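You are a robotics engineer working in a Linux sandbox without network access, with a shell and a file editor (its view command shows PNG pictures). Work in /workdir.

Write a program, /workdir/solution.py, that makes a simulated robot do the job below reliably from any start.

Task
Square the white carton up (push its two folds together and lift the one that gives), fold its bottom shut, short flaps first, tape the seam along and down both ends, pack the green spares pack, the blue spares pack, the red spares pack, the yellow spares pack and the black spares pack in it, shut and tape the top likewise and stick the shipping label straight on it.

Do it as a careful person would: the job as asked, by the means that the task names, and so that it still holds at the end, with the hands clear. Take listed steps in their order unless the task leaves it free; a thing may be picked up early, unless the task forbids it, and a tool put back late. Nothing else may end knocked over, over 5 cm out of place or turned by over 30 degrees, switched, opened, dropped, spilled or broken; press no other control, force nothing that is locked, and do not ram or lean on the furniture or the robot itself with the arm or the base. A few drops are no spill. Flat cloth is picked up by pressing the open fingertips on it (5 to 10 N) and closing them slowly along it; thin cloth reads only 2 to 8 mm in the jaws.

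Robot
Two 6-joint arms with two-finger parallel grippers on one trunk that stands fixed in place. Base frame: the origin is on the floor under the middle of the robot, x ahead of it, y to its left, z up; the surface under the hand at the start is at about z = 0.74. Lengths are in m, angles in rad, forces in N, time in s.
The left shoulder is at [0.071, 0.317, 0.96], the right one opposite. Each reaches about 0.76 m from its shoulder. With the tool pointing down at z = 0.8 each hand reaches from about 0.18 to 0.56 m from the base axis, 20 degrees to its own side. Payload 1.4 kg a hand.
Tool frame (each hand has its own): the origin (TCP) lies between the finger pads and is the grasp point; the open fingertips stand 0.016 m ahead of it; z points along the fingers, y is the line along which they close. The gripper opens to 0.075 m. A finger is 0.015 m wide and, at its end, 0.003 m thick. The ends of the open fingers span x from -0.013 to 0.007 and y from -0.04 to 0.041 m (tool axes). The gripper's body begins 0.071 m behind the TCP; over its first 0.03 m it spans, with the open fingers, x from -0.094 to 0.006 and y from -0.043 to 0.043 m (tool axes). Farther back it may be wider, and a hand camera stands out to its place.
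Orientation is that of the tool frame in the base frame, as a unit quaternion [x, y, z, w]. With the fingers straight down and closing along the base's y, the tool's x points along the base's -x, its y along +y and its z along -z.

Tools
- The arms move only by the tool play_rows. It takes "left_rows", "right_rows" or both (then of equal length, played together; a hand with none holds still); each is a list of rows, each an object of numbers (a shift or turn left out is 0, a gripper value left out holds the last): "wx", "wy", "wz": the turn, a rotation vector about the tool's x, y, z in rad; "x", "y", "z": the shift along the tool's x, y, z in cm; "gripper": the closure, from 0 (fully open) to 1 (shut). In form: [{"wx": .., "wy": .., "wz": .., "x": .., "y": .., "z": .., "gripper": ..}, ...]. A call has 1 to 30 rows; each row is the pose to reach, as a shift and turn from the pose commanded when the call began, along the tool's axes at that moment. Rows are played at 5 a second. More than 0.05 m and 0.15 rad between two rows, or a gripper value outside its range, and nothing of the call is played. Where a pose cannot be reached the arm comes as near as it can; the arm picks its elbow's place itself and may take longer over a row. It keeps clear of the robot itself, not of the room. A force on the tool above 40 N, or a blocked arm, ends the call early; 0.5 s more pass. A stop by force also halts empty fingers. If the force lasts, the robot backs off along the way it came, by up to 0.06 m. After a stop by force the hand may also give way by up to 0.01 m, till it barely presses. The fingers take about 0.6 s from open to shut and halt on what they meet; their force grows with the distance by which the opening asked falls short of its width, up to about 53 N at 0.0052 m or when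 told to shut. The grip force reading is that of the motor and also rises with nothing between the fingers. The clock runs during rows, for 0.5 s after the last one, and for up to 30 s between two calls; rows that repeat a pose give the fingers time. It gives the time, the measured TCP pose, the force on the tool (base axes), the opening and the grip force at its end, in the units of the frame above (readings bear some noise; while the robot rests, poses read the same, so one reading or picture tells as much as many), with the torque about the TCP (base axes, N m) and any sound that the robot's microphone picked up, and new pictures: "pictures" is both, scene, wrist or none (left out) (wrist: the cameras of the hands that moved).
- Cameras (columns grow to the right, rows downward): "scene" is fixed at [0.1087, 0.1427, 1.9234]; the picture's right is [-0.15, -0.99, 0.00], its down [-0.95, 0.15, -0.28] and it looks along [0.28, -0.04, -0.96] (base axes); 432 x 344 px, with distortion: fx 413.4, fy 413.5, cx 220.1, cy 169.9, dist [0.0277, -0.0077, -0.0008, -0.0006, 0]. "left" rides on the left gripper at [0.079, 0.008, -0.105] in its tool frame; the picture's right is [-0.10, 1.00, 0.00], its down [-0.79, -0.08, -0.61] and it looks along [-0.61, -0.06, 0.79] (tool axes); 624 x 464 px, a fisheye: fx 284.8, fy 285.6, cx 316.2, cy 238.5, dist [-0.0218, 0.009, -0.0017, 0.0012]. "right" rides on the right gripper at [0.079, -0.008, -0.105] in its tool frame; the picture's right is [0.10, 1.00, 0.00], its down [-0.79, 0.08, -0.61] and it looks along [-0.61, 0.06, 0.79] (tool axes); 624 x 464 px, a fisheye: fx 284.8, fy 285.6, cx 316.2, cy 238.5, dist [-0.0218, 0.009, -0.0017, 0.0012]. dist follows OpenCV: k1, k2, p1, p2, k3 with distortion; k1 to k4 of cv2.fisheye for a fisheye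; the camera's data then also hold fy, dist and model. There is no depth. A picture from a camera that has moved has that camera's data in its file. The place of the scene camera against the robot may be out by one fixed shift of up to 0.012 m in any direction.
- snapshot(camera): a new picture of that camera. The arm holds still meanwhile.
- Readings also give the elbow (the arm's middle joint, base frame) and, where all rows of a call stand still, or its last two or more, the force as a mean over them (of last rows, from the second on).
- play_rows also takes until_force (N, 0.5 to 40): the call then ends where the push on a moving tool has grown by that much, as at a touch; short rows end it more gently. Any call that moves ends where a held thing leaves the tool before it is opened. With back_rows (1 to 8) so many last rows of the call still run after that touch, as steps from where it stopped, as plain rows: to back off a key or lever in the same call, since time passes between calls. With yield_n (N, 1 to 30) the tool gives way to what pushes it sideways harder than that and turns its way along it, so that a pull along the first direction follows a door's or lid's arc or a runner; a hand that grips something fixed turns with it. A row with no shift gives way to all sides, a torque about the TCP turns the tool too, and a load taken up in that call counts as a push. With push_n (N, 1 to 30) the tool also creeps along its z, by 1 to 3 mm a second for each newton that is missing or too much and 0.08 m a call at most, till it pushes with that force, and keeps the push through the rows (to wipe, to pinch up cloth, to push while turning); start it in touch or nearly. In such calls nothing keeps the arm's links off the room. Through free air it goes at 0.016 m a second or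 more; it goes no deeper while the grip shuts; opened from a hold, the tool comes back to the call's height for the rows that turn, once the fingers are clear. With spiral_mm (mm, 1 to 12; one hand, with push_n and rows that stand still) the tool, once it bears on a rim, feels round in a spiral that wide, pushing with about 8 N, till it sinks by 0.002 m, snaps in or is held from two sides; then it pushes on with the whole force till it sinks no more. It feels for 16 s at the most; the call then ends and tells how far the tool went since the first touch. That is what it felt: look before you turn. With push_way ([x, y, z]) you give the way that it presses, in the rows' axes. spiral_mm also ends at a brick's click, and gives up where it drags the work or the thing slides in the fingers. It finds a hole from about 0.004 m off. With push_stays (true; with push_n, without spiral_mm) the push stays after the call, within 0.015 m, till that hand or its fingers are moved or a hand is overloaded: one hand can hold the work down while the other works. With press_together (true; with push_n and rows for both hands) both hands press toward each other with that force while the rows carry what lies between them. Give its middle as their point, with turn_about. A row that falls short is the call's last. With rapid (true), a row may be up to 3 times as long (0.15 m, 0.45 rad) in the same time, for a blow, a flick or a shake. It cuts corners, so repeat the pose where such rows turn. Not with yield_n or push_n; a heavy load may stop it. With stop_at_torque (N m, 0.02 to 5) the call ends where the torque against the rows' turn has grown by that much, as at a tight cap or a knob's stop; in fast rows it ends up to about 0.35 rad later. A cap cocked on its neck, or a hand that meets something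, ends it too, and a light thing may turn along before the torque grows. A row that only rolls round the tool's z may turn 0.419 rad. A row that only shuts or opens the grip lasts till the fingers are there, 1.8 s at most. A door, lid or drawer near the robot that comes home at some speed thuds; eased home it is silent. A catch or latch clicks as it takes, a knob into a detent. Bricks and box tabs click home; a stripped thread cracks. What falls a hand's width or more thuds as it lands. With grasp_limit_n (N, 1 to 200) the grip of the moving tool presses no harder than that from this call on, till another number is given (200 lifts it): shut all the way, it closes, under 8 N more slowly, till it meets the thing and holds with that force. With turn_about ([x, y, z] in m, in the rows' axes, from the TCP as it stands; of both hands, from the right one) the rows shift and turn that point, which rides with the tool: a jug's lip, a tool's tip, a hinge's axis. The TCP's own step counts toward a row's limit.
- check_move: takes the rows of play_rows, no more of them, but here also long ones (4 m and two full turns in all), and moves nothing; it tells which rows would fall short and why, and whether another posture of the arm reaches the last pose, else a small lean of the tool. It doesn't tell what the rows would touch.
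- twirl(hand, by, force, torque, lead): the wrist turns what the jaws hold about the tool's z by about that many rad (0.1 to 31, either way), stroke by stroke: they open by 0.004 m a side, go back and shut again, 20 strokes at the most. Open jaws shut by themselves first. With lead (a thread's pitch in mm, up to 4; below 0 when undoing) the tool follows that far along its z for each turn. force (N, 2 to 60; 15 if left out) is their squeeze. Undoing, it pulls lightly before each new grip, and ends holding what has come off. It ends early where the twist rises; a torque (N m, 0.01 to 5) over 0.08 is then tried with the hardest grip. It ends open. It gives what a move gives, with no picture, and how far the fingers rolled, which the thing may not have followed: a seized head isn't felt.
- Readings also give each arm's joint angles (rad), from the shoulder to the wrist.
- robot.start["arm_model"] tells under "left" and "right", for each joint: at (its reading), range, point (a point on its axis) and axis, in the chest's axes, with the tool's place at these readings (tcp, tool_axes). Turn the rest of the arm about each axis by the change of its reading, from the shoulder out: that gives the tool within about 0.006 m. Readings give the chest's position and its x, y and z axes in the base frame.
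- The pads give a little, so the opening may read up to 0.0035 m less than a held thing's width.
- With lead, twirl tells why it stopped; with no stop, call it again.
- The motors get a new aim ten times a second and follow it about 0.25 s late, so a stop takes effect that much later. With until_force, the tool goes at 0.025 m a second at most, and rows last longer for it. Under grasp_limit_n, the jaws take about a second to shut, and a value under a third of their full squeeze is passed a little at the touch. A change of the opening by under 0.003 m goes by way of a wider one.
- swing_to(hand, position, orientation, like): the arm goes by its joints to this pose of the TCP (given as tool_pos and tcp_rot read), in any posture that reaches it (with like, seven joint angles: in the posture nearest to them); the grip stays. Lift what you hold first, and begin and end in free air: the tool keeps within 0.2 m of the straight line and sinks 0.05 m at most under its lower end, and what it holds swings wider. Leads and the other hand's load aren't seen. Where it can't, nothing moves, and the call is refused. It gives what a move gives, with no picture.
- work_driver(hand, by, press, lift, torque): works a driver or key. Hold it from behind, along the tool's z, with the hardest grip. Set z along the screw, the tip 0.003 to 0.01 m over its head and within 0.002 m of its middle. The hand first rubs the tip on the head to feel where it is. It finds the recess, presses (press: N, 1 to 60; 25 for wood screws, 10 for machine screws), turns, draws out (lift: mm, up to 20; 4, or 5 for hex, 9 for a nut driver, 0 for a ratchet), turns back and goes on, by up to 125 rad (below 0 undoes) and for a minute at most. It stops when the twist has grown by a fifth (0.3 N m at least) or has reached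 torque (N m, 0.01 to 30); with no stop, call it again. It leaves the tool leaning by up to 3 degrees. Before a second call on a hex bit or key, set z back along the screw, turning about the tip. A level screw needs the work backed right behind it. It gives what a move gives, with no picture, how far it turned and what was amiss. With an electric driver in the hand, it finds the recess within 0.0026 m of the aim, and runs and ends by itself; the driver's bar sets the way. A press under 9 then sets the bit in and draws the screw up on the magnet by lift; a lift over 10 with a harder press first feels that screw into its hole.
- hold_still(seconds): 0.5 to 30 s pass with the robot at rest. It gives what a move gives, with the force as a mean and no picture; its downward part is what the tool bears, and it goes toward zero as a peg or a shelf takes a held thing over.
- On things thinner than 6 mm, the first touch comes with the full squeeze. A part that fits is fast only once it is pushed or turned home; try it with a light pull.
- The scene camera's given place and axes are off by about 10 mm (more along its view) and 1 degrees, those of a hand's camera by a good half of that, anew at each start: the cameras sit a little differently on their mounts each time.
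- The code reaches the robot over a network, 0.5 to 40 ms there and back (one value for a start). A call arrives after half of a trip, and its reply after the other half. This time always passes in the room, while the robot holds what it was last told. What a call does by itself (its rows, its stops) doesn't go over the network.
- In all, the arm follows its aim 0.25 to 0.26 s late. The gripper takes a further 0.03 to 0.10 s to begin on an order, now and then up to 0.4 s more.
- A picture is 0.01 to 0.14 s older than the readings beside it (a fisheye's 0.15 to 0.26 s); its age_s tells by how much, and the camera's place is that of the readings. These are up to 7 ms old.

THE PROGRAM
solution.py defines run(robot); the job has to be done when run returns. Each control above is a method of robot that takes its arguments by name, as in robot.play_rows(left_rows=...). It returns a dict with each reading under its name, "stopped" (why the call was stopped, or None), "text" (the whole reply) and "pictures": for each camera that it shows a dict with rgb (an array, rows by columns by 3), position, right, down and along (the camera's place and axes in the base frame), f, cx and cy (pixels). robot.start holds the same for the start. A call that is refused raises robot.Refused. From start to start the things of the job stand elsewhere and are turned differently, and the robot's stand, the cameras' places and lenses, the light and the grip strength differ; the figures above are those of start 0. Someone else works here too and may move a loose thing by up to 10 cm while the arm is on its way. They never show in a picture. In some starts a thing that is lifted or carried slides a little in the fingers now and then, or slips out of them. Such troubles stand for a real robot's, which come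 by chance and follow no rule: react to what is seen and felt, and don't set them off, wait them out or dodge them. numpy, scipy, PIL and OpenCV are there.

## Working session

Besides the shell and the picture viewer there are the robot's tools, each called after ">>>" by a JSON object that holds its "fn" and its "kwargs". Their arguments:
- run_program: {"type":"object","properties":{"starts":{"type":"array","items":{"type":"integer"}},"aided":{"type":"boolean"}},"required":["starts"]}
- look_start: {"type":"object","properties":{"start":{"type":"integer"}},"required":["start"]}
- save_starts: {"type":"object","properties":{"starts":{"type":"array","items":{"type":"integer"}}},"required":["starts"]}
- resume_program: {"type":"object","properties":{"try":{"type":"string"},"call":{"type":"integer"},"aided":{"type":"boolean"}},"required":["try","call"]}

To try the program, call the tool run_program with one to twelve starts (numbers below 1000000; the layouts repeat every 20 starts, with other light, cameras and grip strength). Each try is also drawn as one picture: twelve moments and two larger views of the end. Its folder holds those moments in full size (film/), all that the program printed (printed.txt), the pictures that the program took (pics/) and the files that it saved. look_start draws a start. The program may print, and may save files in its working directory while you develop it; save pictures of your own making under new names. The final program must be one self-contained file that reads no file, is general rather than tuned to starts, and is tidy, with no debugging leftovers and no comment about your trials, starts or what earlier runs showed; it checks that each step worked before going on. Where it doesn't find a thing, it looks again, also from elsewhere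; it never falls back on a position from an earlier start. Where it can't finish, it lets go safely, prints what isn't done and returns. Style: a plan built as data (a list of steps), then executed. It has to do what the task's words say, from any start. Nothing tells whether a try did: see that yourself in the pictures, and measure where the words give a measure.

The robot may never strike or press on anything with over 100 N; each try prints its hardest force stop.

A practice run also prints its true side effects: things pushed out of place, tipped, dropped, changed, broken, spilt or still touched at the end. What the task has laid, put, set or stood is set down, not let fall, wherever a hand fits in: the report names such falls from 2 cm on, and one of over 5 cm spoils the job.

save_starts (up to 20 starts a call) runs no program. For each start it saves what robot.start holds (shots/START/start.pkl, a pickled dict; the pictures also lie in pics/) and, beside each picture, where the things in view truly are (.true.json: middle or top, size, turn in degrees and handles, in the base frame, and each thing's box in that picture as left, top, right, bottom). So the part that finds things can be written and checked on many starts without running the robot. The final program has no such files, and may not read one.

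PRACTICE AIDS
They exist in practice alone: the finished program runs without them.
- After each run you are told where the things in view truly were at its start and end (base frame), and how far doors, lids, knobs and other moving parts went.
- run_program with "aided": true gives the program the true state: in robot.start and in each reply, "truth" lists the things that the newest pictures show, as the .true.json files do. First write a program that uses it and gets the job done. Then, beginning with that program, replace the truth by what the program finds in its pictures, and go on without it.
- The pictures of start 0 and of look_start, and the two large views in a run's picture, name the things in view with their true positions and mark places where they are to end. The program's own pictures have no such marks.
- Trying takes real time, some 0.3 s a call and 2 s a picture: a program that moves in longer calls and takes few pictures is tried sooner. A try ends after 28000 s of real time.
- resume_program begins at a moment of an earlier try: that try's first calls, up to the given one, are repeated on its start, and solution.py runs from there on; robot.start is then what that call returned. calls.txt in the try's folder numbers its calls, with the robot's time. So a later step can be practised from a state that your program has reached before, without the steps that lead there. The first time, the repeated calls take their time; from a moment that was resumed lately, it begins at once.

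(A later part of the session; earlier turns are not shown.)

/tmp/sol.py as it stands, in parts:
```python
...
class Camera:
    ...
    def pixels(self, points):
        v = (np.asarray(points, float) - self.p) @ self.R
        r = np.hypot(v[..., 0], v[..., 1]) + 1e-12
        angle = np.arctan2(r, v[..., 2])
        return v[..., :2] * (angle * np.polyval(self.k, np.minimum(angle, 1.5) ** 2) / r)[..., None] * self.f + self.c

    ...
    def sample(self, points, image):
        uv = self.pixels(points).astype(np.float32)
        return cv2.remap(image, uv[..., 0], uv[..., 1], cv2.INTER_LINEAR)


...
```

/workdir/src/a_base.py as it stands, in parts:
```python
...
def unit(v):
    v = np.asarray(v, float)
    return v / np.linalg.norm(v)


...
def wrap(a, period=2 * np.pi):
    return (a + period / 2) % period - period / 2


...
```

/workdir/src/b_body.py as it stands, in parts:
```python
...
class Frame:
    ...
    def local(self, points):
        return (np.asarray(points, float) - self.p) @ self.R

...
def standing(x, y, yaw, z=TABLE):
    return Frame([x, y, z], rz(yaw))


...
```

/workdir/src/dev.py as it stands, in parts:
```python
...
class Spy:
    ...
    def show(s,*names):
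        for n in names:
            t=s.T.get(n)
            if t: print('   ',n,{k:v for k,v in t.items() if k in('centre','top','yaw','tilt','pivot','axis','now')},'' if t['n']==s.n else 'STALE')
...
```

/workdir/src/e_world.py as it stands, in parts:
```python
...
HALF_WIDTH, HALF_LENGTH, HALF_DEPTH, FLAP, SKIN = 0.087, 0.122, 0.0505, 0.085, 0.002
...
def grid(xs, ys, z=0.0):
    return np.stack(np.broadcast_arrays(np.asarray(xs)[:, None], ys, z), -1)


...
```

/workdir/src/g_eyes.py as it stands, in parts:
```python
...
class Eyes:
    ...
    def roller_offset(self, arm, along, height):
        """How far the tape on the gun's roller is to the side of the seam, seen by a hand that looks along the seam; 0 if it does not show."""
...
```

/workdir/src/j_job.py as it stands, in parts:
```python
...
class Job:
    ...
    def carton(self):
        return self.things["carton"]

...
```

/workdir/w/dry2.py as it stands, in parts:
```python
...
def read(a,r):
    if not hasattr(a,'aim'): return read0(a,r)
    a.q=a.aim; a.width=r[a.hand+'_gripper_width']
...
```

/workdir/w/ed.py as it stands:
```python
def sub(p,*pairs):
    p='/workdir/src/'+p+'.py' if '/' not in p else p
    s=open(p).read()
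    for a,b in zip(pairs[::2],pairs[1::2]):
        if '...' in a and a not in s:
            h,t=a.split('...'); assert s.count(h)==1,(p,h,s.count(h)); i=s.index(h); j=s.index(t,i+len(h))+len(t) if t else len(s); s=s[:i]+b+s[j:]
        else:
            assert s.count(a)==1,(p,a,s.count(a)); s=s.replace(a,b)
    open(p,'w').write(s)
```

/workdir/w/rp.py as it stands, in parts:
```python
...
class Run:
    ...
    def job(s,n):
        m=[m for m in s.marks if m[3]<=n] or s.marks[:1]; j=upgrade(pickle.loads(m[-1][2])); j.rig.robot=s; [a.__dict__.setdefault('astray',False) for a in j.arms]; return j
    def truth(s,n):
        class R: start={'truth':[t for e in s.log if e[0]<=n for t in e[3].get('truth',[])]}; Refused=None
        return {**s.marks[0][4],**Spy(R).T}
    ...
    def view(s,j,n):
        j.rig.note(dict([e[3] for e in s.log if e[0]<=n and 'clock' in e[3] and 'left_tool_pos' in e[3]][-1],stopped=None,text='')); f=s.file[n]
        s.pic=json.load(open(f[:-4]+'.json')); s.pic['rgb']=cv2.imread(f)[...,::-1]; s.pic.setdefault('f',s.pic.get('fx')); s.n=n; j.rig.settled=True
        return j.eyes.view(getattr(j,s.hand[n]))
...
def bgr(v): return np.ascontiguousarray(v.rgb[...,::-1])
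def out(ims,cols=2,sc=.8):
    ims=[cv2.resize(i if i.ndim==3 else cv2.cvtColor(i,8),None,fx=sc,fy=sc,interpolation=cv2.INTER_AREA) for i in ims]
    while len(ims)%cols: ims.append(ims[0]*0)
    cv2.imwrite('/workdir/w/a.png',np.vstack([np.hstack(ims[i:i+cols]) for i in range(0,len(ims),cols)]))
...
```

```bash
cd /workdir; cat src/d_see.py; sed -n '/TAPE_SIGHT/,$p' src/h_poses.py; cat src/n_run.py
```

```text
from c_cam import *
from e_world import *

CELL = 0.003
GREENNESS, WARMTH = np.float32([-0.6, 1, -0.4]), np.float32([1, 0, -1])
CARD_TINT = np.float32([0.37, 0.25, 0.33])
HUES = {"red": (0, 24), "tape": (32, 16), "yellow": (49, 16), "green": (135, 40), "blue": (212, 30)}


def near(value, width):
    return np.clip(2 - 2 * np.abs(value) / width, 0, 1)


def ramp(value, zero, one):
    return np.clip((value - zero) / (one - zero), 0, 1)


def log_colours(rgb, blur):
    return np.log(cv2.GaussianBlur(rgb.astype(np.float32), (0, 0), blur) + 2)


def table_colour(camera):
    """The colour that the bare table has in this camera: the commonest pale green at table height."""
    seen = camera.sample(grid(np.arange(0.2, 0.7, 0.005), np.arange(-0.45, 0.6, 0.005), TABLE), log_colours(camera.rgb, 1.5)).reshape(-1, 3)
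    seen = seen[(seen[:, 1] > np.log(60)) & (np.abs(seen @ WARMTH + 0.07) < 0.25)]
    counts, bins = np.histogram(seen @ GREENNESS, np.arange(0.08, 0.22, 0.005))
    like = np.abs(seen @ GREENNESS - bins[np.argmax(np.convolve(counts, np.ones(5), "same"))]) < 0.02
    return np.median(seen[like], 0)


class View(Camera):
    """A hand's picture with maps (0 to 255) of what looks like bare table, white card and so on, and of what is not hidden."""

    def __init__(self, arm, picture, table):
        super().__init__(picture, *arm.camera(arm.q))
        self.arm, self.q = arm, arm.q
        self.log = log_colours(self.rgb, 0.7) - table
        tint = cv2.GaussianBlur(self.log, (0, 0), 0.8)
        green, warm, light = tint @ GREENNESS, tint @ WARMTH, tint[..., 1]
        hue, depth, value = cv2.split(cv2.cvtColor(np.exp(self.log - CARD_TINT), cv2.COLOR_RGB2HSV))
        maps = {look: near(wrap(hue - middle, 360), width) * ramp(depth, 0.27, 0.42) * ramp(value, 0.1, 0.18) for look, (middle, width) in HUES.items()}
        maps["table"] = ramp(green, -0.06, -0.02) * ramp(green, 0.105, 0.06) * near(warm, 0.2) * near(light + 0.2, 0.9)
        maps["wall"] = ramp(green, 0.005, -0.025) * ramp(green, -0.2, -0.16) * near(warm, 0.5) * ramp(light, -0.85, -0.6)
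        maps["card"] = near(green + 0.115, 0.085) * near(warm - 0.03, 0.25) * ramp(light, -0.5, -0.3)
        maps["black"] = ramp(value, 0.5, 0.35) * ramp(depth, 0.5, 0.35) * (1 - maps["table"])
        maps["pale"] = ramp(value, 0.5, 0.7) * ramp(depth, 0.4, 0.25) * (1 - maps["table"])
        self.maps = {look: np.uint8(255 * share) for look, share in maps.items()}
        self.green, self.clear = green, cv2.erode(np.uint8(self.rgb.max(2) > 7), np.ones((3, 3)))

    def map(self, look):
        return 255 - self.maps[look[4:]] if look.startswith("not ") else self.maps[look]

    def cover(self, *bodies):
        """A mask of the pixels that convex bodies, given by their corners, cover."""
        mask = np.zeros_like(self.clear)
        for corners in bodies:
            points = np.linspace(corners[:, None], corners, 9 if len(corners) < 50 else 4).reshape(-1, 3)
            sight = (points - self.p) @ self.R
            points = points[sight[:, 2] > 0.1 * np.linalg.norm(sight, axis=1)]
            if len(points) > 2:
                cv2.fillConvexPoly(mask, cv2.convexHull(self.pixels(points).astype(np.int32)), 1)
        return mask

    def hide(self, *bodies):
        self.clear &= ~self.cover(*bodies)

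    def hide_balls(self, balls):
        for ball, distance in zip(balls, np.linalg.norm(balls[:, :3] - self.p, axis=1)):
            if (ball[:3] - self.p) @ self.R[:, 2] > 0.1 * distance:
                cv2.circle(self.clear, self.pixels(ball[:3]).astype(int).tolist(), int(self.f[0] * (ball[3] + 0.012) / distance), 0, -1)

    def shows(self, look, points):
        """How much each point of a grid looks like this (0 to 1), or nan where it is hidden."""
        return np.where(self.sample(points, self.clear), self.sample(points, self.map(look)) / 255, np.nan)

    def silhouette(self, corners):
        """The pairs of corners that bound a convex body in this picture."""
        d = corners - self.p
        d /= np.linalg.norm(d, axis=1)[:, None]
        d = d @ axes(d.sum(0), self.R[:, 0] + self.R[:, 1] * 0.01)
        hull = cv2.convexHull((1000 * d[:, :2] / np.maximum(d[:, 2:], 0.02)).astype(np.float32), returnPoints=False)[:, 0]
        return np.c_[hull, np.roll(hull, -1)]

    def within(self, corners):
        """A mask of the pixels inside a convex body's silhouette, which the lens bends."""
        ends = corners[self.silhouette(corners)]
        rim = self.pixels(np.linspace(ends[:, 0], ends[:, 1], 12, axis=1).reshape(-1, 3))
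        return cv2.fillPoly(np.zeros_like(self.clear), [rim.astype(np.int32)], 1) & self.cover(corners)

    def edges(self, frame, outline, reach):
        """Where the picture shows an outline: the edges' ends (in the frame's axes) and the rays to them (camera axes)."""
        corners, inside, outside = outline
        ends = corners[self.silhouette(frame(corners))]
        counts = np.round(np.linalg.norm(ends[:, 1] - ends[:, 0], axis=1) / 0.008).astype(int)
        share = np.concatenate([(np.arange(n) + 1) / (n + 1) for n in counts])[:, None]
        ends = np.repeat(ends, counts, axis=0)
        a, b = frame(ends[:, 0]), frame(ends[:, 1])
        uv = self.pixels(a + share * (b - a))
        along = self.pixels(a + (share + 1e-3) * (b - a)) - uv
        normal = along[:, ::-1] * [1, -1] / np.linalg.norm(along, axis=1)[:, None]
        steps = np.arange(-reach, reach + 1.0)

        def across(image, offset):
            at = (uv[:, None] + normal[:, None] * (steps + offset)[:, None]).astype(np.float32)
            return cv2.remap(image, at[..., 0], at[..., 1], cv2.INTER_LINEAR).astype(float)

        inner, outer = (np.array([sum(across(self.map(look), side * k) for k in (2.5, 3.5, 5)) / 765 for look in (inside, outside)]) for side in (-1, 1))
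        contrast = (inner[0] - outer[0] + outer[1] - inner[1]) / 2
        slope = np.linalg.norm(across(self.log, 0.7) - across(self.log, -0.7), axis=2)
        worth = (np.minimum(inner[0], outer[1]) > 0.45) * (contrast - 0.25) * np.sqrt(slope) * (1 - 0.3 * (steps / reach) ** 2) * across(self.clear, 0)
        if outside == "table":
            worth *= ramp(np.abs(sum(across(self.green, k) - across(self.green, -k) for k in (2.5, 4, 5.5))) / 3, 0.025, 0.06)
        row, best = np.arange(len(uv)), np.argmax(worth[:, 1:-1], 1) + 1
        low, top, high = (slope[row, best + k] for k in (-1, 0, 1))
        found = (worth[row, best] > 0) & (top > 0.03)
        shift = steps[best] + np.clip(0.5 * (high - low) / np.maximum(2 * top - low - high, 1e-6), -1, 1)
        return ends[found], self.rays(uv + normal * shift[:, None])[found]


def search(views, pattern, low, high, yaws):
    """How well (0 to 1) the views show a pattern at the best place in an area, and that place."""
    pad = int(max(np.linalg.norm(points, axis=1).max() for *_, points in pattern) / CELL) + 2
    xs, ys = (a + CELL * np.arange(-pad, (b - a) / CELL + pad) for a, b in zip(low, high))
    layers = {}
    for height in {height for _, height, _ in pattern}:
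        cells, looks = grid(xs, ys, TABLE + height), {look for look, level, _ in pattern if level == height}
        sums, weight = dict.fromkeys(looks, 0.003), 0.01
        for view in views:
            sight, uv = cells - view.p, view.pixels(cells).astype(np.float32)
            worth = cv2.remap(view.clear, uv, None, cv2.INTER_NEAREST) * np.minimum(0.285 * sight[..., 2] / np.sum(sight ** 2, -1), 1) ** 2
            sums = {look: sums[look] + worth / 255 * cv2.remap(view.map(look), uv, None, cv2.INTER_LINEAR) for look in looks}
            weight = weight + worth
        layers.update({(look, height): np.float32(sums[look] / weight) for look in looks})
    best = -1, None
    for yaw in yaws:
        match = 1
        for look, height, points in pattern:
            kernel = np.zeros((2 * pad + 1,) * 2, np.float32)
            np.add.at(kernel, tuple(np.round(points @ rz(yaw).T / CELL + pad).astype(int).T[:2]), 1 / len(points))
            match = match * np.maximum(cv2.matchTemplate(layers[look, height], kernel, cv2.TM_CCORR), 0) ** (1 / len(pattern))
        i, j = np.unravel_index(np.argmax(match), match.shape)
        if match[i, j] > best[0]:
            best = match[i, j], standing(xs[i + pad], ys[j + pad], yaw)
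    return best


def fit(views, things, reaches, extra=np.zeros(0), place_cameras=lambda extra: []):
    """Shift and turn things on the table, and with them any unknowns of the cameras, till their outlines match the views.

    place_cameras applies those unknowns and gives how unlikely they are. The result is, for each thing, how many points
    of its outline match.
    """
    start = np.array([[*thing.frame.p[:2], thing.frame.yaw] for thing in things])
    levels = np.array([thing.frame.p[2] for thing in things])
    values = np.r_[start.ravel(), extra]
    for reach in reaches:
        found = [(i, k, *view.edges(thing.frame, outline, reach)) for i, view in enumerate(views) for k, thing in enumerate(things) for outline in thing.outlines]
        of_view, of_thing = (np.concatenate([np.full(len(item[3]), item[n]) for item in found]) for n in (0, 1))
        ends, rays = (np.concatenate([item[n] for item in found]) for n in (2, 3))

        def misses(values):
            x, y, yaw = values[:start.size].reshape(-1, 3)[of_thing].T[..., None]
            c, s = np.cos(yaw), np.sin(yaw)
            sight = np.stack([x + c * ends[..., 0] - s * ends[..., 1], y + s * ends[..., 0] + c * ends[..., 1], levels[of_thing, None] + ends[..., 2]], -1)
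            sight -= np.array([view.p for view in views])[of_view, None]
            normal = np.cross(sight[:, 0], sight[:, 1])
            return 290 * np.einsum("ni,nij,nj->n", normal, np.array([view.R for view in views])[of_view], rays) / np.linalg.norm(normal, axis=1)

        def residuals(values, weights):
            doubts = place_cameras(values[start.size:])
            return np.r_[weights * misses(values), doubts, ((values[:start.size].reshape(-1, 3) - start) / [0.03, 0.03, 0.3]).ravel()]

        for _ in range(4):
            weights = 0.5 / np.hypot(reach / 6, misses(values))
            r = residuals(values, weights)
            J = np.array([residuals(values + step, weights) - r for step in 1e-6 * np.eye(len(values))]).T / 1e-6
            values = values - np.linalg.solve(J.T @ J, J.T @ r)
            place_cameras(values[start.size:])
        for thing, place, level in zip(things, values[:start.size].reshape(-1, 3), levels):
            thing.frame = standing(*place, level)
    return np.bincount(of_thing, np.abs(misses(values)) < 2, len(things))
TAPE_SIGHT = [(-0.135, 0.035, 15, 0, 0)]
TAPE_START = [(-0.17, 0.025, 10, 0, 0), (-0.17, -0.056, 10, 0, 0)]
TAPE_STICK = [(-0.14, -0.056, 15, 0, 0), (-0.136, -0.056, 15, 7, 0)]
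TAPE_UP = [(-0.136, -0.013, 15, 7, 0), (-0.138, -0.01, 15, 0, 0), (-0.142, 0.004, 15, 0, 0), (-0.134, 0.025, 15, 0, 0), (-0.108, 0.026, 15, 0, 0),
           (-0.108, 0.014, 15, 0, 7), (-0.06, 0.014, 15, 0, 7), (0, 0.014, 25, 0, 6.5), (0.03, 0.014, 32, 0, 6.5)]
TAPE_ON = [(0.06, 0.014, 0, 1, 7), (0.085, 0.014, -66, 1.5, 6)]
TAPE_DOWN = [(0.11, 0.014, -66, 2.5, 6), (0.114, 0.022, -67, 0, 0), (0.142, 0.018, -59, 0, 0), (0.146, -0.012, -54, 0, 0),
             (0.136, -0.012, -54, -8, 0), (0.136, -0.02, -54, -8, 2), (0.136, -0.058, -54, -8, 2)]
TAPE_EASE = [(0.143, -0.058, -54, 0, 0)]
TAPE_CUT = [(0.16, -0.058, -30, 0, 0), (0.24, -0.04, -16, 0, 0)]


def aimed(frame, spot, R, point=TIP, push=(0, 0, 0), grip=None):
    return Goal(frame(spot), frame.R @ R, point, frame.R @ push, grip)


def inward(arm, pitch, lean, camera):
    """Tool axes: the fingers pitched forward from straight up, then leaned toward the other arm, the camera inside (1) or outside (-1)."""
    way, across = ry(rad(pitch))[:, 2], -Y * arm.side
    c, s = np.cos(rad(lean)), np.sin(rad(lean))
    return axes(way * c + across * s, camera * (across * c - way * s))


def outward(arm, spot, tilt, lean=0, roll=0):
    """Tool axes: the fingers down, tilted away from the shoulder, leaned sideways and rolled."""
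    x, y, _ = spot - arm_base(arm.hand)
    return rz(np.arctan2(y, x)) @ ry(-rad(tilt)) @ rx(rad(lean)) @ DOWN @ rz(rad(roll))


def holding(frame, grasp, up=0.0, grip=None):
    return Goal(frame(grasp.p) + UP * up, frame.R @ grasp.R, grip=grip)


def pack_grasps(pack, tilts=(0, 8, -8, 15, -15, 22, -22)):
    """Grasps by a pack's top, the more central and upright ones first."""
    length, _, height = pack.size
    ways = sorted(product((0, 0.2, -0.2, 0.36, -0.36), tilts, (0, np.pi)), key=lambda way: abs(way[0]) + abs(way[1]) / 60)
    return [Frame([share * length, 0, height - 0.003], rz(turn) @ ry(rad(tilt)) @ DOWN) for share, tilt, turn in ways]


def stowing(carton, pack, berth, grasp):
    """From over the open flaps down to a pack's berth, where those by the far wall lean a little toward the robot."""
    x, y, z, lean = berth
    low = FLOOR + z + pack.width / 2 * np.sin(rad(lean))
    return [holding(carton.frame.then([x, y, height], ry(-rad(angle)) @ rz(-np.pi / 2)), grasp)
            for height, angle in ((0.22, 14), (0.13, lean), (0.07, lean), (low, lean))]


def beside_fold(side, lean, slew, tilt):
    """Tool axes: the fingers down, leaned toward the carton, slewed, and tilted away from the robot."""
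    return rz(side * rad(slew)) @ rx(-side * rad(lean)) @ ry(-rad(tilt)) @ DOWN


def backing(frame, slant, out=0.0, up=0.0, style=(0, 0), **more):
    """The lower edge of the left fingertips against the fold that stays on the table."""
    return aimed(frame, [0, 0.124 + out, up], beside_fold(1, np.interp(slant, [40, 95], [35, 48]), *style), TIP + Y * 0.003, **more)


def lifted_fold(slant):
    return np.array([0, -0.12 - 0.17 * np.cos(rad(slant)), 0.004 + 0.17 * np.sin(rad(slant))])


def prying(frame, slant, out=0.0, up=0.0, style=(0, 0), **more):
    """The back of a right finger against the fold that gives; not leaned at first, so that it bears on the upper layer."""
    lean = np.interp(slant, [8, 65], [0, 20])
    return aimed(frame, lifted_fold(slant) + [-0.005, -out, up], beside_fold(-1, lean, *style), [0.005, 0.0045, 0.009 - lean / 5000], **more)


def bending(frame, slant, out=0.0, up=0.0, style=(0, 0), **more):
    """The right fingers, a little apart, round the lifted fold."""
    return aimed(frame, lifted_fold(slant) + [0, -out, up], beside_fold(-1, min(45, 88 - slant / 2), *style), [0, -0.002, 0.008], **more)


def clamping(arm, middle, slope, out=0.0, force=0.0, grip=None):
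    """Spread fingertips against the middle of an end wall; for lifting they lean far enough for their pads to bear."""
    return aimed(middle, Y * arm.side * (HALF_LENGTH + 0.005 + out), inward(arm, *slope, 1), push=-Y * arm.side * force, grip=grip)


def hoisting(arm, carton, up=0.0, **more):
    """The fingers either side of the hand's own short flap, which stands up."""
    return aimed(carton.top.then(Y * arm.side * HALF_LENGTH, carton.skew), UP * (0.064 + up), ry(rad(143)), (0, 0, 0), **more)


def on_flap(name, angle, radius, off=0.0):
    """A point on the outside of an upper flap that is bent in by an angle, and that side's normal, in the axes of the top."""
    way, c, s = FLAP_WAYS[name], np.cos(rad(angle)), np.sin(rad(angle))
    normal = way * c + UP * s
    return way * [HALF_WIDTH, HALF_LENGTH, 0] + UP * SHORT_HINGE * abs(way[1]) + (UP * c - way * s) * radius + normal * off, normal


def folding(arm, top, angle, off=0.0, force=0.0, grip=None):
    """Shut fingertips on the hand's own short flap."""
    spot, normal = on_flap(arm.hand, angle, 0.06, 0.004 + off)
    R = inward(arm, np.interp(angle, [0, 70], [150, 175]), np.interp(angle, [0, 120], [52, 32]), -1)
    return aimed(top, spot, R, push=-normal * force, grip=grip)


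def sinking(arm, top, up=0.0, across=-0.036, force=0.0, grip=None):
    """The slanting edges of the right fingers level across both short flaps, clear of the sweep of the far flap."""
    return aimed(top, [across, 0.055, SHORT_HINGE - 0.004 + up], inward(arm, 180, 42, 1), push=-UP * force, grip=grip)


def pinching(arm, top, flap, style, angle, out=0.0, off=0.0, **more):
    """The left fingers round the end of a long flap."""
    R = inward(arm, 180 - FLAP_WAYS[flap][0] * max(angle, PINCH_FROM), *style)
    return aimed(top, on_flap(flap, angle, 0.064, off)[0] + Y * (0.11 + out), R, (0, 0, 0), **more)


def creasing(arm, top, flap, angle, off=0.0, force=0.0, grip=None):
    """The shut right fingertips on a long flap."""
    return aimed(top, on_flap(flap, angle, 0.064, SKIN + off)[0] - Y * 0.07, inward(arm, 165, 18, 1), push=-UP * force, grip=grip)


def straddling(arm, top, up=0.0, force=0.0, out=0.0, grip=None):
    """The open left fingers on both long flaps, either side of the seam."""
    return aimed(top, [0, 0.085 + out, SKIN + up], inward(arm, np.interp(up, [0.02, 0.07], [180, 168]), 22, -1), push=-UP * force, grip=grip)


def dabbing(arm, spot, style, up=0.0, force=0.0, grip=None):
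    """Shut fingertips on a level face."""
    return Goal(spot + UP * up, outward(arm, spot, *style), TIP, -UP * force, grip)


def anchoring(arm, carton, along, *style):
    """The left fingertips over the near flap, and pressing on it, with the arm reaching across the right one."""
    return [dabbing(arm, carton.top([-0.065, along, SKIN]), style, *key) for key in ((0.03, 0), (0, 0), (0, 13))]


def taping(carton, way, aside=0.0):
    """The gun along a way, aimed off the seam by as much as the arm and the carton give sideways there."""
    grasp = TAPING_GRASPS[carton.stance]
    across = lambda y: aside + TAPING_AIMS[carton.stance] + np.interp(y, [-0.136, 0.03, 0.085, 0.136], [0.005, 0, -0.007, 0.007])
    return [aimed(carton.top, [across(y), y, z], axes(-X, rx(rad(lean)) @ -UP) @ grasp.R, grasp.local(ROLLER), [0, along, -down])
            for y, z, lean, along, down in way]


def label_place(top):
    return top.then([LABEL_SPOT, 0, SKIN], rz(np.pi / 2))


def label_pressing(arm, top, along, up=0.0, force=0.0):
    """The left fingertips, spread across the label on the carton."""
    return aimed(label_place(top), [along, 0, up], rz(-np.pi / 2) @ inward(arm, 180, 10, -1), push=-UP * force, grip=closure_for(0.045))


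def offered_label(feeder):
    return feeder.frame.then(UP * FEEDER_TOP)


def label_holding(frame, way, tilt, slew, camera, gap=0.0):
    """The right fingertips, this far apart, with the lower one under the near end of a label that lies in this frame."""
    R = ry(rad(tilt)) @ rz(rad(slew)) @ axes(X, -Y * camera)
    return [aimed(frame, [LABEL_PINCH + along, 0, up], R, TIP + Y * camera * gap / 2, grip=closure_for(gap)) for along, up in way]


def label_pinching(frame, tilt, *hold):
    """In under the label's free end, up with it till it slopes like the fingers, and shut on it."""
    depth = 0.006 + 0.016 * np.tan(rad(tilt))
    gaps = np.linspace((depth + 0.012) / np.cos(rad(tilt)), 0, 6)
    lifted = LABEL_BEND * (1 - np.cos(rad(tilt))) / 2, LABEL_BEND * np.sin(rad(tilt))
    return (label_holding(frame, [(-0.036, -depth), (0, -depth), (0, 0)], tilt, *hold, gaps[0])
            + [label_holding(frame, [lifted], tilt, *hold, gap)[0] for gap in gaps])
from m_label import *

PLAN = [
    ("find the carton", calibrate),
    ("find the other things", survey),
    ("lay the tape gun ready", ready_gun),
    ("move the packs out of the way", make_room),
    ("square the carton up", square_up),
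    ("turn the carton bottom up", tip_over, "on flaps", "turn"),
    ("move the carton to where its bottom is shut", shift, "bottom"),
    ("fold the short bottom flaps", fold_short_flaps, "bottom", 132),
    ("fold the long bottom flaps", fold_long_flaps, "bottom"),
    ("tape the bottom", tape_seam, "bottom"),
    ("lay the carton on its side", tip_over, "on side", "pack"),
    ("stand the carton on its bottom", tip_over, "upright", "pack"),
    *[(f"pack the {colour} spares pack", stow, colour) for colour in PACKS],
    ("move the carton to where its top is shut", shift, "top"),
    ("fold the short top flaps", fold_short_flaps, "top", 124),
    ("fold the long top flaps", fold_long_flaps, "top"),
    ("tape the top", tape_seam, "top"),
    ("move the carton to where it is labelled", slide, "label"),
    ("peel the shipping label off its feeder", take_label),
    ("lay the shipping label on the carton", lay_label),
    ("press the shipping label down", press_label),
    ("put the tape gun back", return_gun),
    ("take the hands clear", Job.let_go),
]
ATTEMPTS = 8


def attempt(job, action, *arguments):
    """Tells whether an action went through; whatever stops it, the hands must still be got clear."""
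    try:
        action(job, *arguments)
    except Exception as trouble:
        print(f"Trouble: {trouble}.")
        return False
    return True


def run(robot):
    job = Job(robot)
    for number, (what, *step) in enumerate(PLAN):
        for tries in range(ATTEMPTS):
            job.retrying = tries > 0
            if attempt(job, *step):
                break
            any(attempt(job, recover) for _ in range(ATTEMPTS))
        else:
            print("Not done: " + "; ".join(what for what, *_ in PLAN[number:]) + ".")
            return
    print("The carton is packed, taped and labelled.")
```

```bash
cd /workdir/w; grep -n -B3 -A3 "roller" ../runs/104_start95/trace.txt | head -80; python rol.py 104_start95 | head -40; cat rol.py; cat pics2.py; cat ../src/c_cam.py
```

```text
226-#213 t=421 take:72 R e[-1 -1  0] F[-4 -1  0] w21.8 m0.27  
227-#214 t=422 take:76 R e[2 0 1] F[ 0  0 -7] w21.8 m0.27  
228-#216 t=429 tape_seam:313 R e[ 0  0 -1] F[ 0  0 -2] w21.8 m0.61  
229:   roller 0.0
230-#219 t=433 tape_seam:315 R e[-3  0 -2] F[-1  0  0] w21.8 m0.33  
231-#220 t=435 roll:274 R e[-4  7 -1] F[ 0 -8 -2] w21.8 m0.29 L e[-6  0 -5] F[-3  4 26] w74.7 m0.38  
232-#222 t=444 roll:274 R e[ 3 -2  2] F[ 0 -2  6] w21.8 m0.50 L e[-5  3 -6] F[-1  1 26] w74.7 m0.38 rip, rip 
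233:   roller 0.0
234-#225 t=448 tape_seam:322 L e[1 1 0] F[ 4 -1  0] w74.7 m0.31  
235-#227 t=454 stand_by:268 L e[-1  0  0] F[3 2 1] w0.0 m0.65  
236-#229 t=463 tape_seam:324 R e[ 4 12 -1] F[-2 -5  3] w21.8 m0.51  
--
434-#463 t=936 take:72 R e[-1 -1 -2] F[-1  0  8] w21.8 m0.42  
435-#464 t=937 take:76 R e[ 1  1 -1] F[ 0 -1 -7] w21.8 m0.42  
436-#466 t=946 tape_seam:313 R e[-1  3 -1] F[ 0  1 -1] w21.8 m0.46  
437:   roller 0.0
438-#469 t=949 tape_seam:315 R e[-3  1 -2] F[ 0  0 -1] w21.8 m0.23  
439-#470 t=951 roll:274 R e[-4  1 -3] F[ 0 -9 -2] w21.8 m0.18 L e[-8  0 -5] F[-1  3 29] w75.0 m0.21  
440-#472 t=961 roll:274 R e[ 3 -2  3] F[ 1 -2  5] w21.8 m0.38 L e[-6  4 -6] F[-2  0 26] w75.0 m0.21  
441:   roller 0.0
442-#475 t=965 tape_seam:322 L e[-1  0 -3] F[ 6 -2  0] w75.0 m0.55  
443-#476 t=968 stand_by:268 L e[-2  2  0] F[2 0 2] w0.0 m0.65  
444-#478 t=977 tape_seam:324 R e[ 7 13 -2] F[-2 -4  5] w21.8 m0.41  
104_start95 
   215:(-24 -164 11|8) 216:(-5 -141 29|14) 219:(-4 -177 -63|9) 220:(-2 -142 -64|14) 221:(-1 -83 17|16)rrrr 222:(-1 22 15|32)rr 228:(1 84 19|-44)rrr 229:(1 86 20|-66) 232:(2 134 -43|-53)rrr 233:(2 137 -57|-53) 236:(12 233 -35|-15)S
   465:(-29 -81 131|11) 466:(26 -131 25|15) 469:(32 -167 -67|11) 470:(30 -141 -70|14) 471:(34 -78 13|15) 472:(31 30 12|32) 477:(29 87 15|-44) 478:(25 90 16|-65) 481:(30 132 -42|-54) 482:(28 140 -56|-54) 485:(31 237 -38|-16)
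"""true roller place in the true carton's top axes during taping"""
from rp import *
for d in sorted(sum((glob.glob(f'/workdir/runs/{a}*') for a in sys.argv[1:]),[])):
    log=pickle.load(open(d+'/log.pkl','rb')); T={}; o=''; last=0
    for n,nm,kw,r in log:
        if 'left_tool_pos' not in r: continue
        class R: start=r; Refused=None
        t=Spy(R).T; T.update(t); g=t.get('red tape gun')
        if g and g.get('tilt',0)>75 and 'right_rows' in kw and 'inside' in T and 'handles' in g:
            I=T['inside']; top=standing(*I['top'][:2],rad(wrap(I['yaw']+90,180)),0.926 if I['top'][2]>.85 else .843)
            h,c=top.local(g['handles'][0]),top.local(g['centre']); v=unit(c-h); a=np.arctan2(v[1],-v[2])+rad(10.4)
            p=h+.232*np.array([v[0],np.sin(a),-np.cos(a)])+.03*np.array([0,np.cos(a),np.sin(a)])
            o+=('\n  ' if n-last>12 else '')+f' {n}:({p[0]*1e3:.0f} {p[1]*1e3:.0f} {p[2]*1e3:.0f}|{np.degrees(a):.0f}){"r"*(r.get("heard") or "").count("rip")}{"S"*(r.get("heard") or "").count("snap")}'; last=n
    print(d[-11:],o)
import sys,glob,cv2,numpy as np,os
d=sorted(glob.glob(f'/workdir/runs/{sys.argv[1]}*'))[-1]
sn=[int(l.split()[0]) for l in open(d+'/calls.txt') if 'snapshot' in l]; fs=sorted(glob.glob(d+'/pics/*.png'),key=lambda f:int(os.path.basename(f).split('_')[0]))[-len(sn):]; F=dict(zip(sn,fs))
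sc=float(([a[1:] for a in sys.argv[2:] if a[0]=='s'] or [.66])[0])
ims=[cv2.resize(cv2.imread(F[int(a)]),None,fx=sc,fy=sc,interpolation=cv2.INTER_AREA) for a in sys.argv[2:] if a[0]!='s']; c=min(len(ims),int(2/sc))
while len(ims)%c: ims.append(ims[0]*0)
cv2.imwrite('a.png',np.vstack([np.hstack(ims[i:i+c]) for i in range(0,len(ims),c)]))
from a_base import *


class Camera:
    """A fisheye picture with its lens and its place in the base frame."""

    def __init__(self, picture, p, R):
        self.rgb, self.p, self.R = np.ascontiguousarray(picture["rgb"]), p, R
        self.f = np.array([picture["f"], picture.get("fy", picture["f"])])
        self.c = np.array([picture["cx"], picture["cy"]])
        self.k = np.r_[1, picture.get("dist", [])][::-1]

    def pixels(self, points):
        v = (np.asarray(points, float) - self.p) @ self.R
        r = np.hypot(v[..., 0], v[..., 1]) + 1e-12
        angle = np.arctan2(r, v[..., 2])
        return v[..., :2] * (angle * np.polyval(self.k, np.minimum(angle, 1.5) ** 2) / r)[..., None] * self.f + self.c

    def rays(self, pixels):
        """Unit rays through pixels, in the camera's axes."""
        n = (pixels - self.c) / self.f
        angle = r = np.linalg.norm(n, axis=1) + 1e-12
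        for _ in range(6):
            angle = r / np.polyval(self.k, np.minimum(angle, 1.5) ** 2)
        return np.c_[n * (np.sin(angle) / r)[:, None], np.cos(angle)]

    def sample(self, points, image):
        uv = self.pixels(points).astype(np.float32)
        return cv2.remap(image, uv[..., 0], uv[..., 1], cv2.INTER_LINEAR)
```

```bash
cd /workdir/w; cat > ro.py <<'E'
from rp import *
import re
def cases(name):
    R=Run(name); out=[]
    L=open(R.d+'/trace.txt').read().split('\n')
    for i,l in enumerate(L):
        if 'roller' in l:
            n=int(re.match(r'#(\d+)',L[i-1]).group(1)); s=min(k for k in R.file if k>n); out.append((s,'roll:' in L[i-1]))
    return R,out
if __name__=='__main__':
    ims=[]
    for name in sys.argv[1:]:
        R,cs=cases(name)
        for s,late in cs:
            j=R.job(s); T=R.truth(s)
            v=R.view(j,s); top=j.carton.top; along,height=(TAPE_UP if late else TAPE_SIGHT)[-1][:2]
            print(s,along,height,top.p)
            across=np.arange(-0.062,0.062,0.0005)
            im=bgr(v)
            pts=top(grid(across, height + np.linspace(0, 0.01, 6), along + 0.012)[..., [0, 2, 1]])
            tape=across[v.sample(pts,v.map('tape')).mean(1)>100]; print(len(tape),tape.min(initial=9),tape.max(initial=-9))
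            for u in v.pixels(pts[::20].reshape(-1,3)): cv2.circle(im,np.int32(u+.5).tolist(),1,(255,255,0),-1)
            ims+= [im]
    out(ims,2,.8)
E
python ro.py 104_start95
```

```text
218 -0.135 0.035 [ 0.456 -0.042  0.926]
86 -0.03649999999999998 0.006000000000000061
224 0.03 0.014 [ 0.456 -0.042  0.926]
97 -0.021499999999999964 0.02650000000000008
468 -0.135 0.035 [ 0.468 -0.103  0.843]
92 -0.007999999999999952 0.03750000000000009
474 0.03 0.014 [ 0.468 -0.103  0.843]
81 -0.0009999999999999454 0.03900000000000009
```

View /workdir/w/a.png

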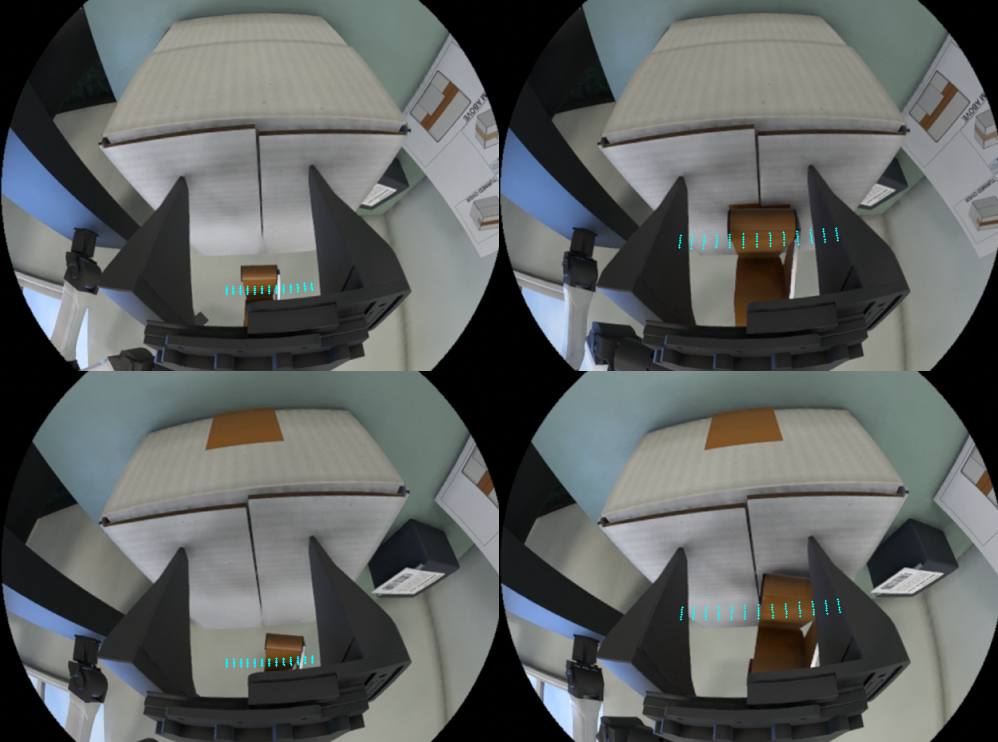

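```bash
cd /workdir/w; python - <<'E'
from ed import sub
sub('g_eyes','''    def roller_offset(self, arm, along, height):
        """How far the tape on the gun's roller is to the side of the seam, seen by a hand that looks along the seam; 0 if it does not show."""
        view, top, across = self.view(arm), self.things["carton"].top, np.arange(-0.062, 0.062, 0.0005)
        tape = across[view.sample(top(grid(across, height + np.linspace(0, 0.01, 6), along + 0.012)[..., [0, 2, 1]]), view.map("tape")).mean(1) > 100]
        light = view.sample(top(grid(across, along + np.linspace(0.035, 0.08, 16), SKIN)), view.log[..., 1].copy()).mean(1, keepdims=True)
        dark = cv2.morphologyEx(light, cv2.MORPH_BLACKHAT, np.ones((17, 1)))[:, 0] * (np.abs(across) < 0.016)
        seam = across[np.argmax(dark)] if dark.max() > 0.06 else 0
        return tape.mean() - seam if len(tape) and 0.04 < np.ptp(tape) < 0.06 else 0
''','''    def roller_offset(self, arm, along):
        """How far the tape on the gun's roller is to the side of the seam, seen by a hand that looks along the seam; 0 if it does not show."""
        view, top, across = self.view(arm), self.things["carton"].top, np.arange(-0.07, 0.07, 0.0005)
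        light = view.sample(top(grid(across, along + np.linspace(0.035, 0.08, 16), SKIN)), view.log[..., 1].copy()).mean(1, keepdims=True)
        dark = cv2.morphologyEx(light, cv2.MORPH_BLACKHAT, np.ones((17, 1)))[:, 0] * (np.abs(across) < 0.025)
        seam = across[np.argmax(dark)] if dark.max() > 0.06 else 0
        levels = view.sample(top(grid(across, np.arange(-0.01, 0.05, 0.001), along + 0.012)[..., [0, 2, 1]]), view.map("tape")).T > 100
        spans = [across[level][[0, -1]] - seam for level in levels if level.sum() > 50][:12]
        if len(spans) < 5:
            return 0
        low, high = np.median(spans, axis=0)
        hidden = TAPE_WIDTH - (high - low)
        return (low + high + np.sign(low + high) * hidden * (hidden > 0.006)) / 2
''')
sub('l_carton','job.eyes.roller_offset(job.left, *way[-1][1:3])','job.eyes.roller_offset(job.left, way[-1][0])')
E
grep -n "ROLLER\|ROLL\b" ../src/e_world.py; sed -n '/def make_gun/,/^def make_f/p' ../src/e_world.py; sed -n '/^class Thing/,/^def /p' ../src/e_world.py; sed -n '/^def overturned/,/^def /p' ../src/e_world.py; grep -n -A6 "GRASPS" ../src/h_poses.py | head -30
```

```text
11:ROLL, ROLLER = np.array([0.13, 0.027, 0.029]), np.array([0.232, -0.03, 0.029])
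94:    handle = block((0.124, 0.023, 0.032), (0, 0, ROLL[2]))
95:    roll = [block(size, ROLL) for size in ((0.106, 0.06, 0.056), (0.06, 0.106, 0.056))]
96:    return Thing([handle, *roll, block((0.07, 0.036, 0.056), ROLLER + [-0.021, 0.004, 0])],
97:                 [(handle, "red", "not red"), (drum(ROLL, 0.053, (-0.024, 0.024)), "tape", "table")],
98:                 [("red", 0.045, patch(0.055, 0.008)), ("tape", 0.054, ring(0.039, 0.05, ROLL)), ("red", 0.055, ring(0, 0.033, ROLL))],
def make_gun():
    """The tape gun lying on its side, x along the handle from the handle's middle."""
    handle = block((0.124, 0.023, 0.032), (0, 0, ROLL[2]))
    roll = [block(size, ROLL) for size in ((0.106, 0.06, 0.056), (0.06, 0.106, 0.056))]
    return Thing([handle, *roll, block((0.07, 0.036, 0.056), ROLLER + [-0.021, 0.004, 0])],
                 [(handle, "red", "not red"), (drum(ROLL, 0.053, (-0.024, 0.024)), "tape", "table")],
                 [("red", 0.045, patch(0.055, 0.008)), ("tape", 0.054, ring(0.039, 0.05, ROLL)), ("red", 0.055, ring(0, 0.033, ROLL))],
                 range(0, 360, 8), 0.023, 3.8)


def make_feeder():
class Thing:
    """Something that stands on the table.

    solids are the corners of the boxes that it fills; outlines are (corners, look inside, look outside) of convex parts
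    whose edges show in pictures; pattern is (look, height, points) for what shows from above, at one of its yaws (degrees).
    A thing that gets carried has a width in the jaws, and a weight that acts at its middle.
    """

    def __init__(self, solids, outlines=(), pattern=(), yaws=(), width=0.0, weight=0.0, frame=None):
        self.solids, self.outlines, self.pattern, self.yaws = solids, outlines, pattern, yaws
        self.width, self.weight, self.frame = width, weight, frame

    @property
    def centre(self):
        return np.vstack(self.solids).mean(0)

    @property
    def size(self):
        return np.ptp(np.vstack(self.solids), axis=0)

    def boxes(self):
        return [self.frame.box(np.ptp(part, axis=0), (part.max(0) + part.min(0)) / 2) for part in self.solids]

    def balls(self):
        """Balls, in its own axes, that outline it."""
        balls = []
        for part in self.solids:
            radius = np.clip(np.ptp(part, axis=0).min() / 2, 0.002, 0.016)
            steps = [np.linspace(a + radius, b - radius, 1 + int((b - a) / 0.033)) for a, b in zip(part.min(0), part.max(0))]
            balls += [[*middle, radius] for middle in product(*steps)]
        return np.array(balls)

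    def moved(self, frame):
        return Thing(self.solids, self.outlines, frame=frame)


def make_pack(colour, face="label"):
def overturned(name):
    """The other ways in which a thing may lie once it has fallen."""
    return [make_pack(name, face) for face in ("label", "side", "base")] if name in PACKS else []


UNSEEN = Thing([resting((1.0, 2.0, 0.08), 0.6), resting((0.5, 2.0, 0.3), 0.8), block((2.0, 0.2, 2.0), (0.5, -0.57, 0))], frame=standing(0, 0, 0))
FLAP_WAYS = {"far": X, "near": -X, "left": Y, "right": -Y}
FLAT_SECTION = [(LEFT_FOLD, 0), (LEFT_FOLD, 0.0078), (-0.05, 0.0137), (RIGHT_FOLD, 0.0137), (RIGHT_FOLD, 0.006), (-0.12, 0)]
SECTION = [(a * (HALF_WIDTH + notch), b * (HALF_LENGTH - notch)) for a, b, notch in product((1, -1), (1, -1), (SKIN, -SKIN))]


class Carton(Thing):
    """The carton; its frame lies on the table under its body's middle, y along its long side.

    Its stance is flat, tube (lying, both ends open), on flaps (bottom up), on side (bottom shut) or upright; slant is
    the angle between its walls; flaps holds the angles, in degrees, of the flaps that are uppermost.
    """

    def __init__(self, frame, stance="flat", slant=90, shut=0):
        self.frame, self.stance, self.slant = frame, stance, 2 if stance == "flat" else slant
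        self.flaps = dict.fromkeys(FLAP_WAYS, shut) if stance in ("on flaps", "upright") else {}
        self.hollow = False

    def but(self, **changes):
        other = deepcopy(self)
        vars(other).update(changes)
        return other

    def off(self, other):
        """How far its ends are from those of another."""
        ends = [Y * HALF_LENGTH, -Y * HALF_LENGTH]
        return np.linalg.norm(self.frame(ends) - other.frame(ends), axis=1).max()

    @property
    def solids(self):
        if self.stance == "flat":
            return [np.array([[x, y, z] for x in (-HALF_TUBE, HALF_TUBE) for y, z in FLAT_SECTION])]
        if self.stance in ("tube", "on side"):
            ends = -HALF_TUBE, HALF_TUBE if self.stance == "tube" else HALF_DEPTH + SKIN
            wall = rx(rad(90 - self.slant))[:, 2]
            return [np.array([[x, y, 0] + wall * (z + HALF_WIDTH + SKIN) for x in ends for z, y in SECTION])]
        return [np.array([self.skew[:, 0] * x + [0, y, z] for x, y in SECTION for z in (0, self.top.p[2] - TABLE + SKIN)])]

    @property
    def skew(self):
        """How the end walls of the standing carton are turned out of square."""
        return rz(rad(self.slant - 90))

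    @property
    def outlines(self):
        looks = ("card", "not card") if self.stance == "flat" else ("wall", "table")
        return [(np.vstack(self.solids + [self.frame.local(flap) for flap in self.raised()]), *looks)]

    @property
    def middle(self):
        return self.frame.then(UP * {"on flaps": HALF_TUBE + 0.0005, "upright": HALF_DEPTH + SKIN}.get(self.stance, HALF_WIDTH + SKIN))

    @property
    def top(self):
        """A frame between the hinges of the upper long flaps."""
        return self.middle.then(UP * HALF_DEPTH)

    def flap_boxes(self):
        boxes = []
        for name, angle in self.flaps.items():
            way = FLAP_WAYS[name]
            out, half = (HALF_WIDTH, HALF_LENGTH) if way[0] else (HALF_LENGTH, HALF_WIDTH)
            place, facing = (self.skew @ way * out, way) if way[0] else (way * out + UP * SHORT_HINGE, self.skew @ way)
            hinge = self.top.then(place, axes(UP, facing) @ ry(-rad(angle)))
            boxes.append(hinge.box((2 * SKIN, 2 * half - 0.01, FLAP), UP * FLAP / 2))
        return boxes

    def raised(self):
        """The corners of the flaps that stand straight up."""
        return [corners_of(box) for box, angle in zip(self.flap_boxes(), self.flaps.values()) if angle == 0]

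    def boxes(self):
        if not self.hollow:
            return super().boxes() + self.flap_boxes()
        height = self.top.p[2] - TABLE + FLAP
        return [self.frame.box(np.where(way, 0.02, [0.2, 0.27, height]), way * [HALF_WIDTH + 0.008, HALF_LENGTH + 0.008, 0] + UP * height / 2)
                for way in FLAP_WAYS.values()]


FLAT_MIDDLE = (LEFT_FOLD + RIGHT_FOLD) / 2
FLAT_PATTERN = [("card", 0.01, patch(0.133, 0.2, rim=0.04)), ("not card", 0.0, patch(0.16, 0.227, rim=0.022))]
3:CARRY_GRASPS = [Frame([0.03, 0, ROLL[2]], ry(-rad(tilt)) @ DOWN) for tilt in (0, 15, 30)]
4:TAPING_GRASPS = {stance: Frame([0.045, 0, ROLL[2]], ry(rad(tilt)) @ rz(np.pi) @ DOWN) for stance, tilt in (("on flaps", 10), ("upright", 0))}
5-TAPING_AIMS = {"on flaps": 0.003, "upright": -0.004}
6-FAR_TILTS = (0, 15, 30, 45)
7-SPRING, CREASE_TIME = 0.61, 10
8-TURN_FROM, TURN_TO, SLIDING = np.array([(113, 53), (203, 53), (165, 14)])
9-FLOOR, PINCH_FROM = 0.009, 10
10-BERTHS = {"green": (0.035, 0.035, 0, 12), "blue": (0.035, -0.06, 0, 12), "red": (-0.024, -0.053, 0, 0),
--
151:    grasp = TAPING_GRASPS[carton.stance]
152-    across = lambda y: aside + TAPING_AIMS[carton.stance] + np.interp(y, [-0.136, 0.03, 0.085, 0.136], [0.005, 0, -0.007, 0.007])
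153-    return [aimed(carton.top, [across(y), y, z], axes(-X, rx(rad(lean)) @ -UP) @ grasp.R, grasp.local(ROLLER), [0, along, -down])
154-            for y, z, lean, along, down in way]
155-
156-
157-def label_place(top):
```

```bash
cd /workdir/w; python - <<'E'
from ed import sub
sub('e_world','''ROLL, ROLLER = np.array([0.13, 0.027, 0.029]), np.array([0.232, -0.03, 0.029])''','''ROLL, ROLLER, TAPE_WIDTH = np.array([0.13, 0.027, 0.029]), np.array([0.232, -0.03, 0.029]), 0.048''')
E
cat > ro.py <<'E'
from rp import *
import re
from multiprocessing import Pool
def cases(name):
    R=Run(name); out=[]
    L=open(R.d+'/trace.txt').read().split('\n')
    for i,l in enumerate(L):
        if 'roller' in l:
            n=int(re.match(r'#(\d+)',L[i-1]).group(1)); s=min(k for k in R.file if k>n); out.append((s,'roll:' in L[i-1]))
    return R,out
def true_x(T):
    g=T['red tape gun']; I=T['inside']; top=standing(*I['top'][:2],rad(wrap(I['yaw']+90,180)),0.926 if I['top'][2]>.85 else .843)
    h,c=top.local(g['handles'][0]),top.local(g['centre']); v=unit(c-h); a=np.arctan2(v[1],-v[2])+rad(10.4)
    return (h+.232*np.array([v[0],np.sin(a),-np.cos(a)])+.03*np.array([0,np.cos(a),np.sin(a)]))[0]
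def one(name):
    R,cs=cases(name); o=name
    for s,late in cs:
        j=R.job(s); v=R.view(j,s)
        o+=' %d:%.0f/%.0f'%(s,1000*j.eyes.roller_offset(j.left,(TAPE_UP if late else TAPE_SIGHT)[-1][0]),1000*true_x(R.truth(s)))
    return o
if __name__=='__main__':
    for o in Pool(4).map(one,[os.path.basename(d) for a in sys.argv[1:] for d in sorted(glob.glob(f'/workdir/runs/{a}*'))]): print(o)
E
python ro.py 104
```

```text
104_start85 239:-6/2 245:1/4 453:-9/-5 459:-5/-0
104_start87 263:-0/1 269:1/-0 484:-4/-2 490:3/4
104_start88 241:-0/2
104_start89 231:-3/-1 237:-2/-2 480:17/10 486:-5/0
104_start91 265:-3/-5 271:-0/-1 486:-32/-7 492:-5/-3
104_start92 289:-11/-1 295:0/1 561:-7/-4 567:-1/-1
104_start93 250:-3/-3 256:-0/-0 499:-5/-7 505:-1/-3
104_start95 218:-15/-5 224:-2/-1 468:21/26 474:26/31
104_start97 252:-4/-9 258:-5/-8 476:-10/-11 482:-4/-4
104_start98 221:-11/-3 227:-6/-5 470:-16/-9 476:-10/-8
```

```bash
cd /workdir/w; cat > ro2.py <<'E'
from ro import *
ims=[]
for a in sys.argv[1:]:
    name,s=a.split(':'); s=int(s); R=Run('104_start'+name); j=R.job(s); v=R.view(j,s); top=j.carton.top; along=-.135
    across=np.arange(-0.07,0.07,0.0005)
    A=v.sample(top(grid(across, np.arange(-0.01, 0.05, 0.0005), along + 0.012)[..., [0, 2, 1]]),bgr(v)).transpose(1,0,2)[::-1]
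    M=v.sample(top(grid(across, np.arange(-0.01, 0.05, 0.0005), along + 0.012)[..., [0, 2, 1]]),v.map('tape')).T[::-1]
    B=v.sample(top(grid(across, along+np.arange(0, 0.2, 0.002), SKIN)),bgr(v)).transpose(1,0,2)
    ims.append(np.vstack([cv2.cvtColor(M.copy(),8),A,B]))
out(ims,4,1)
E
python ro2.py 91:486 95:218 92:289 85:239 89:480 95:468 98:470 97:476
```

```text
(no output)
```

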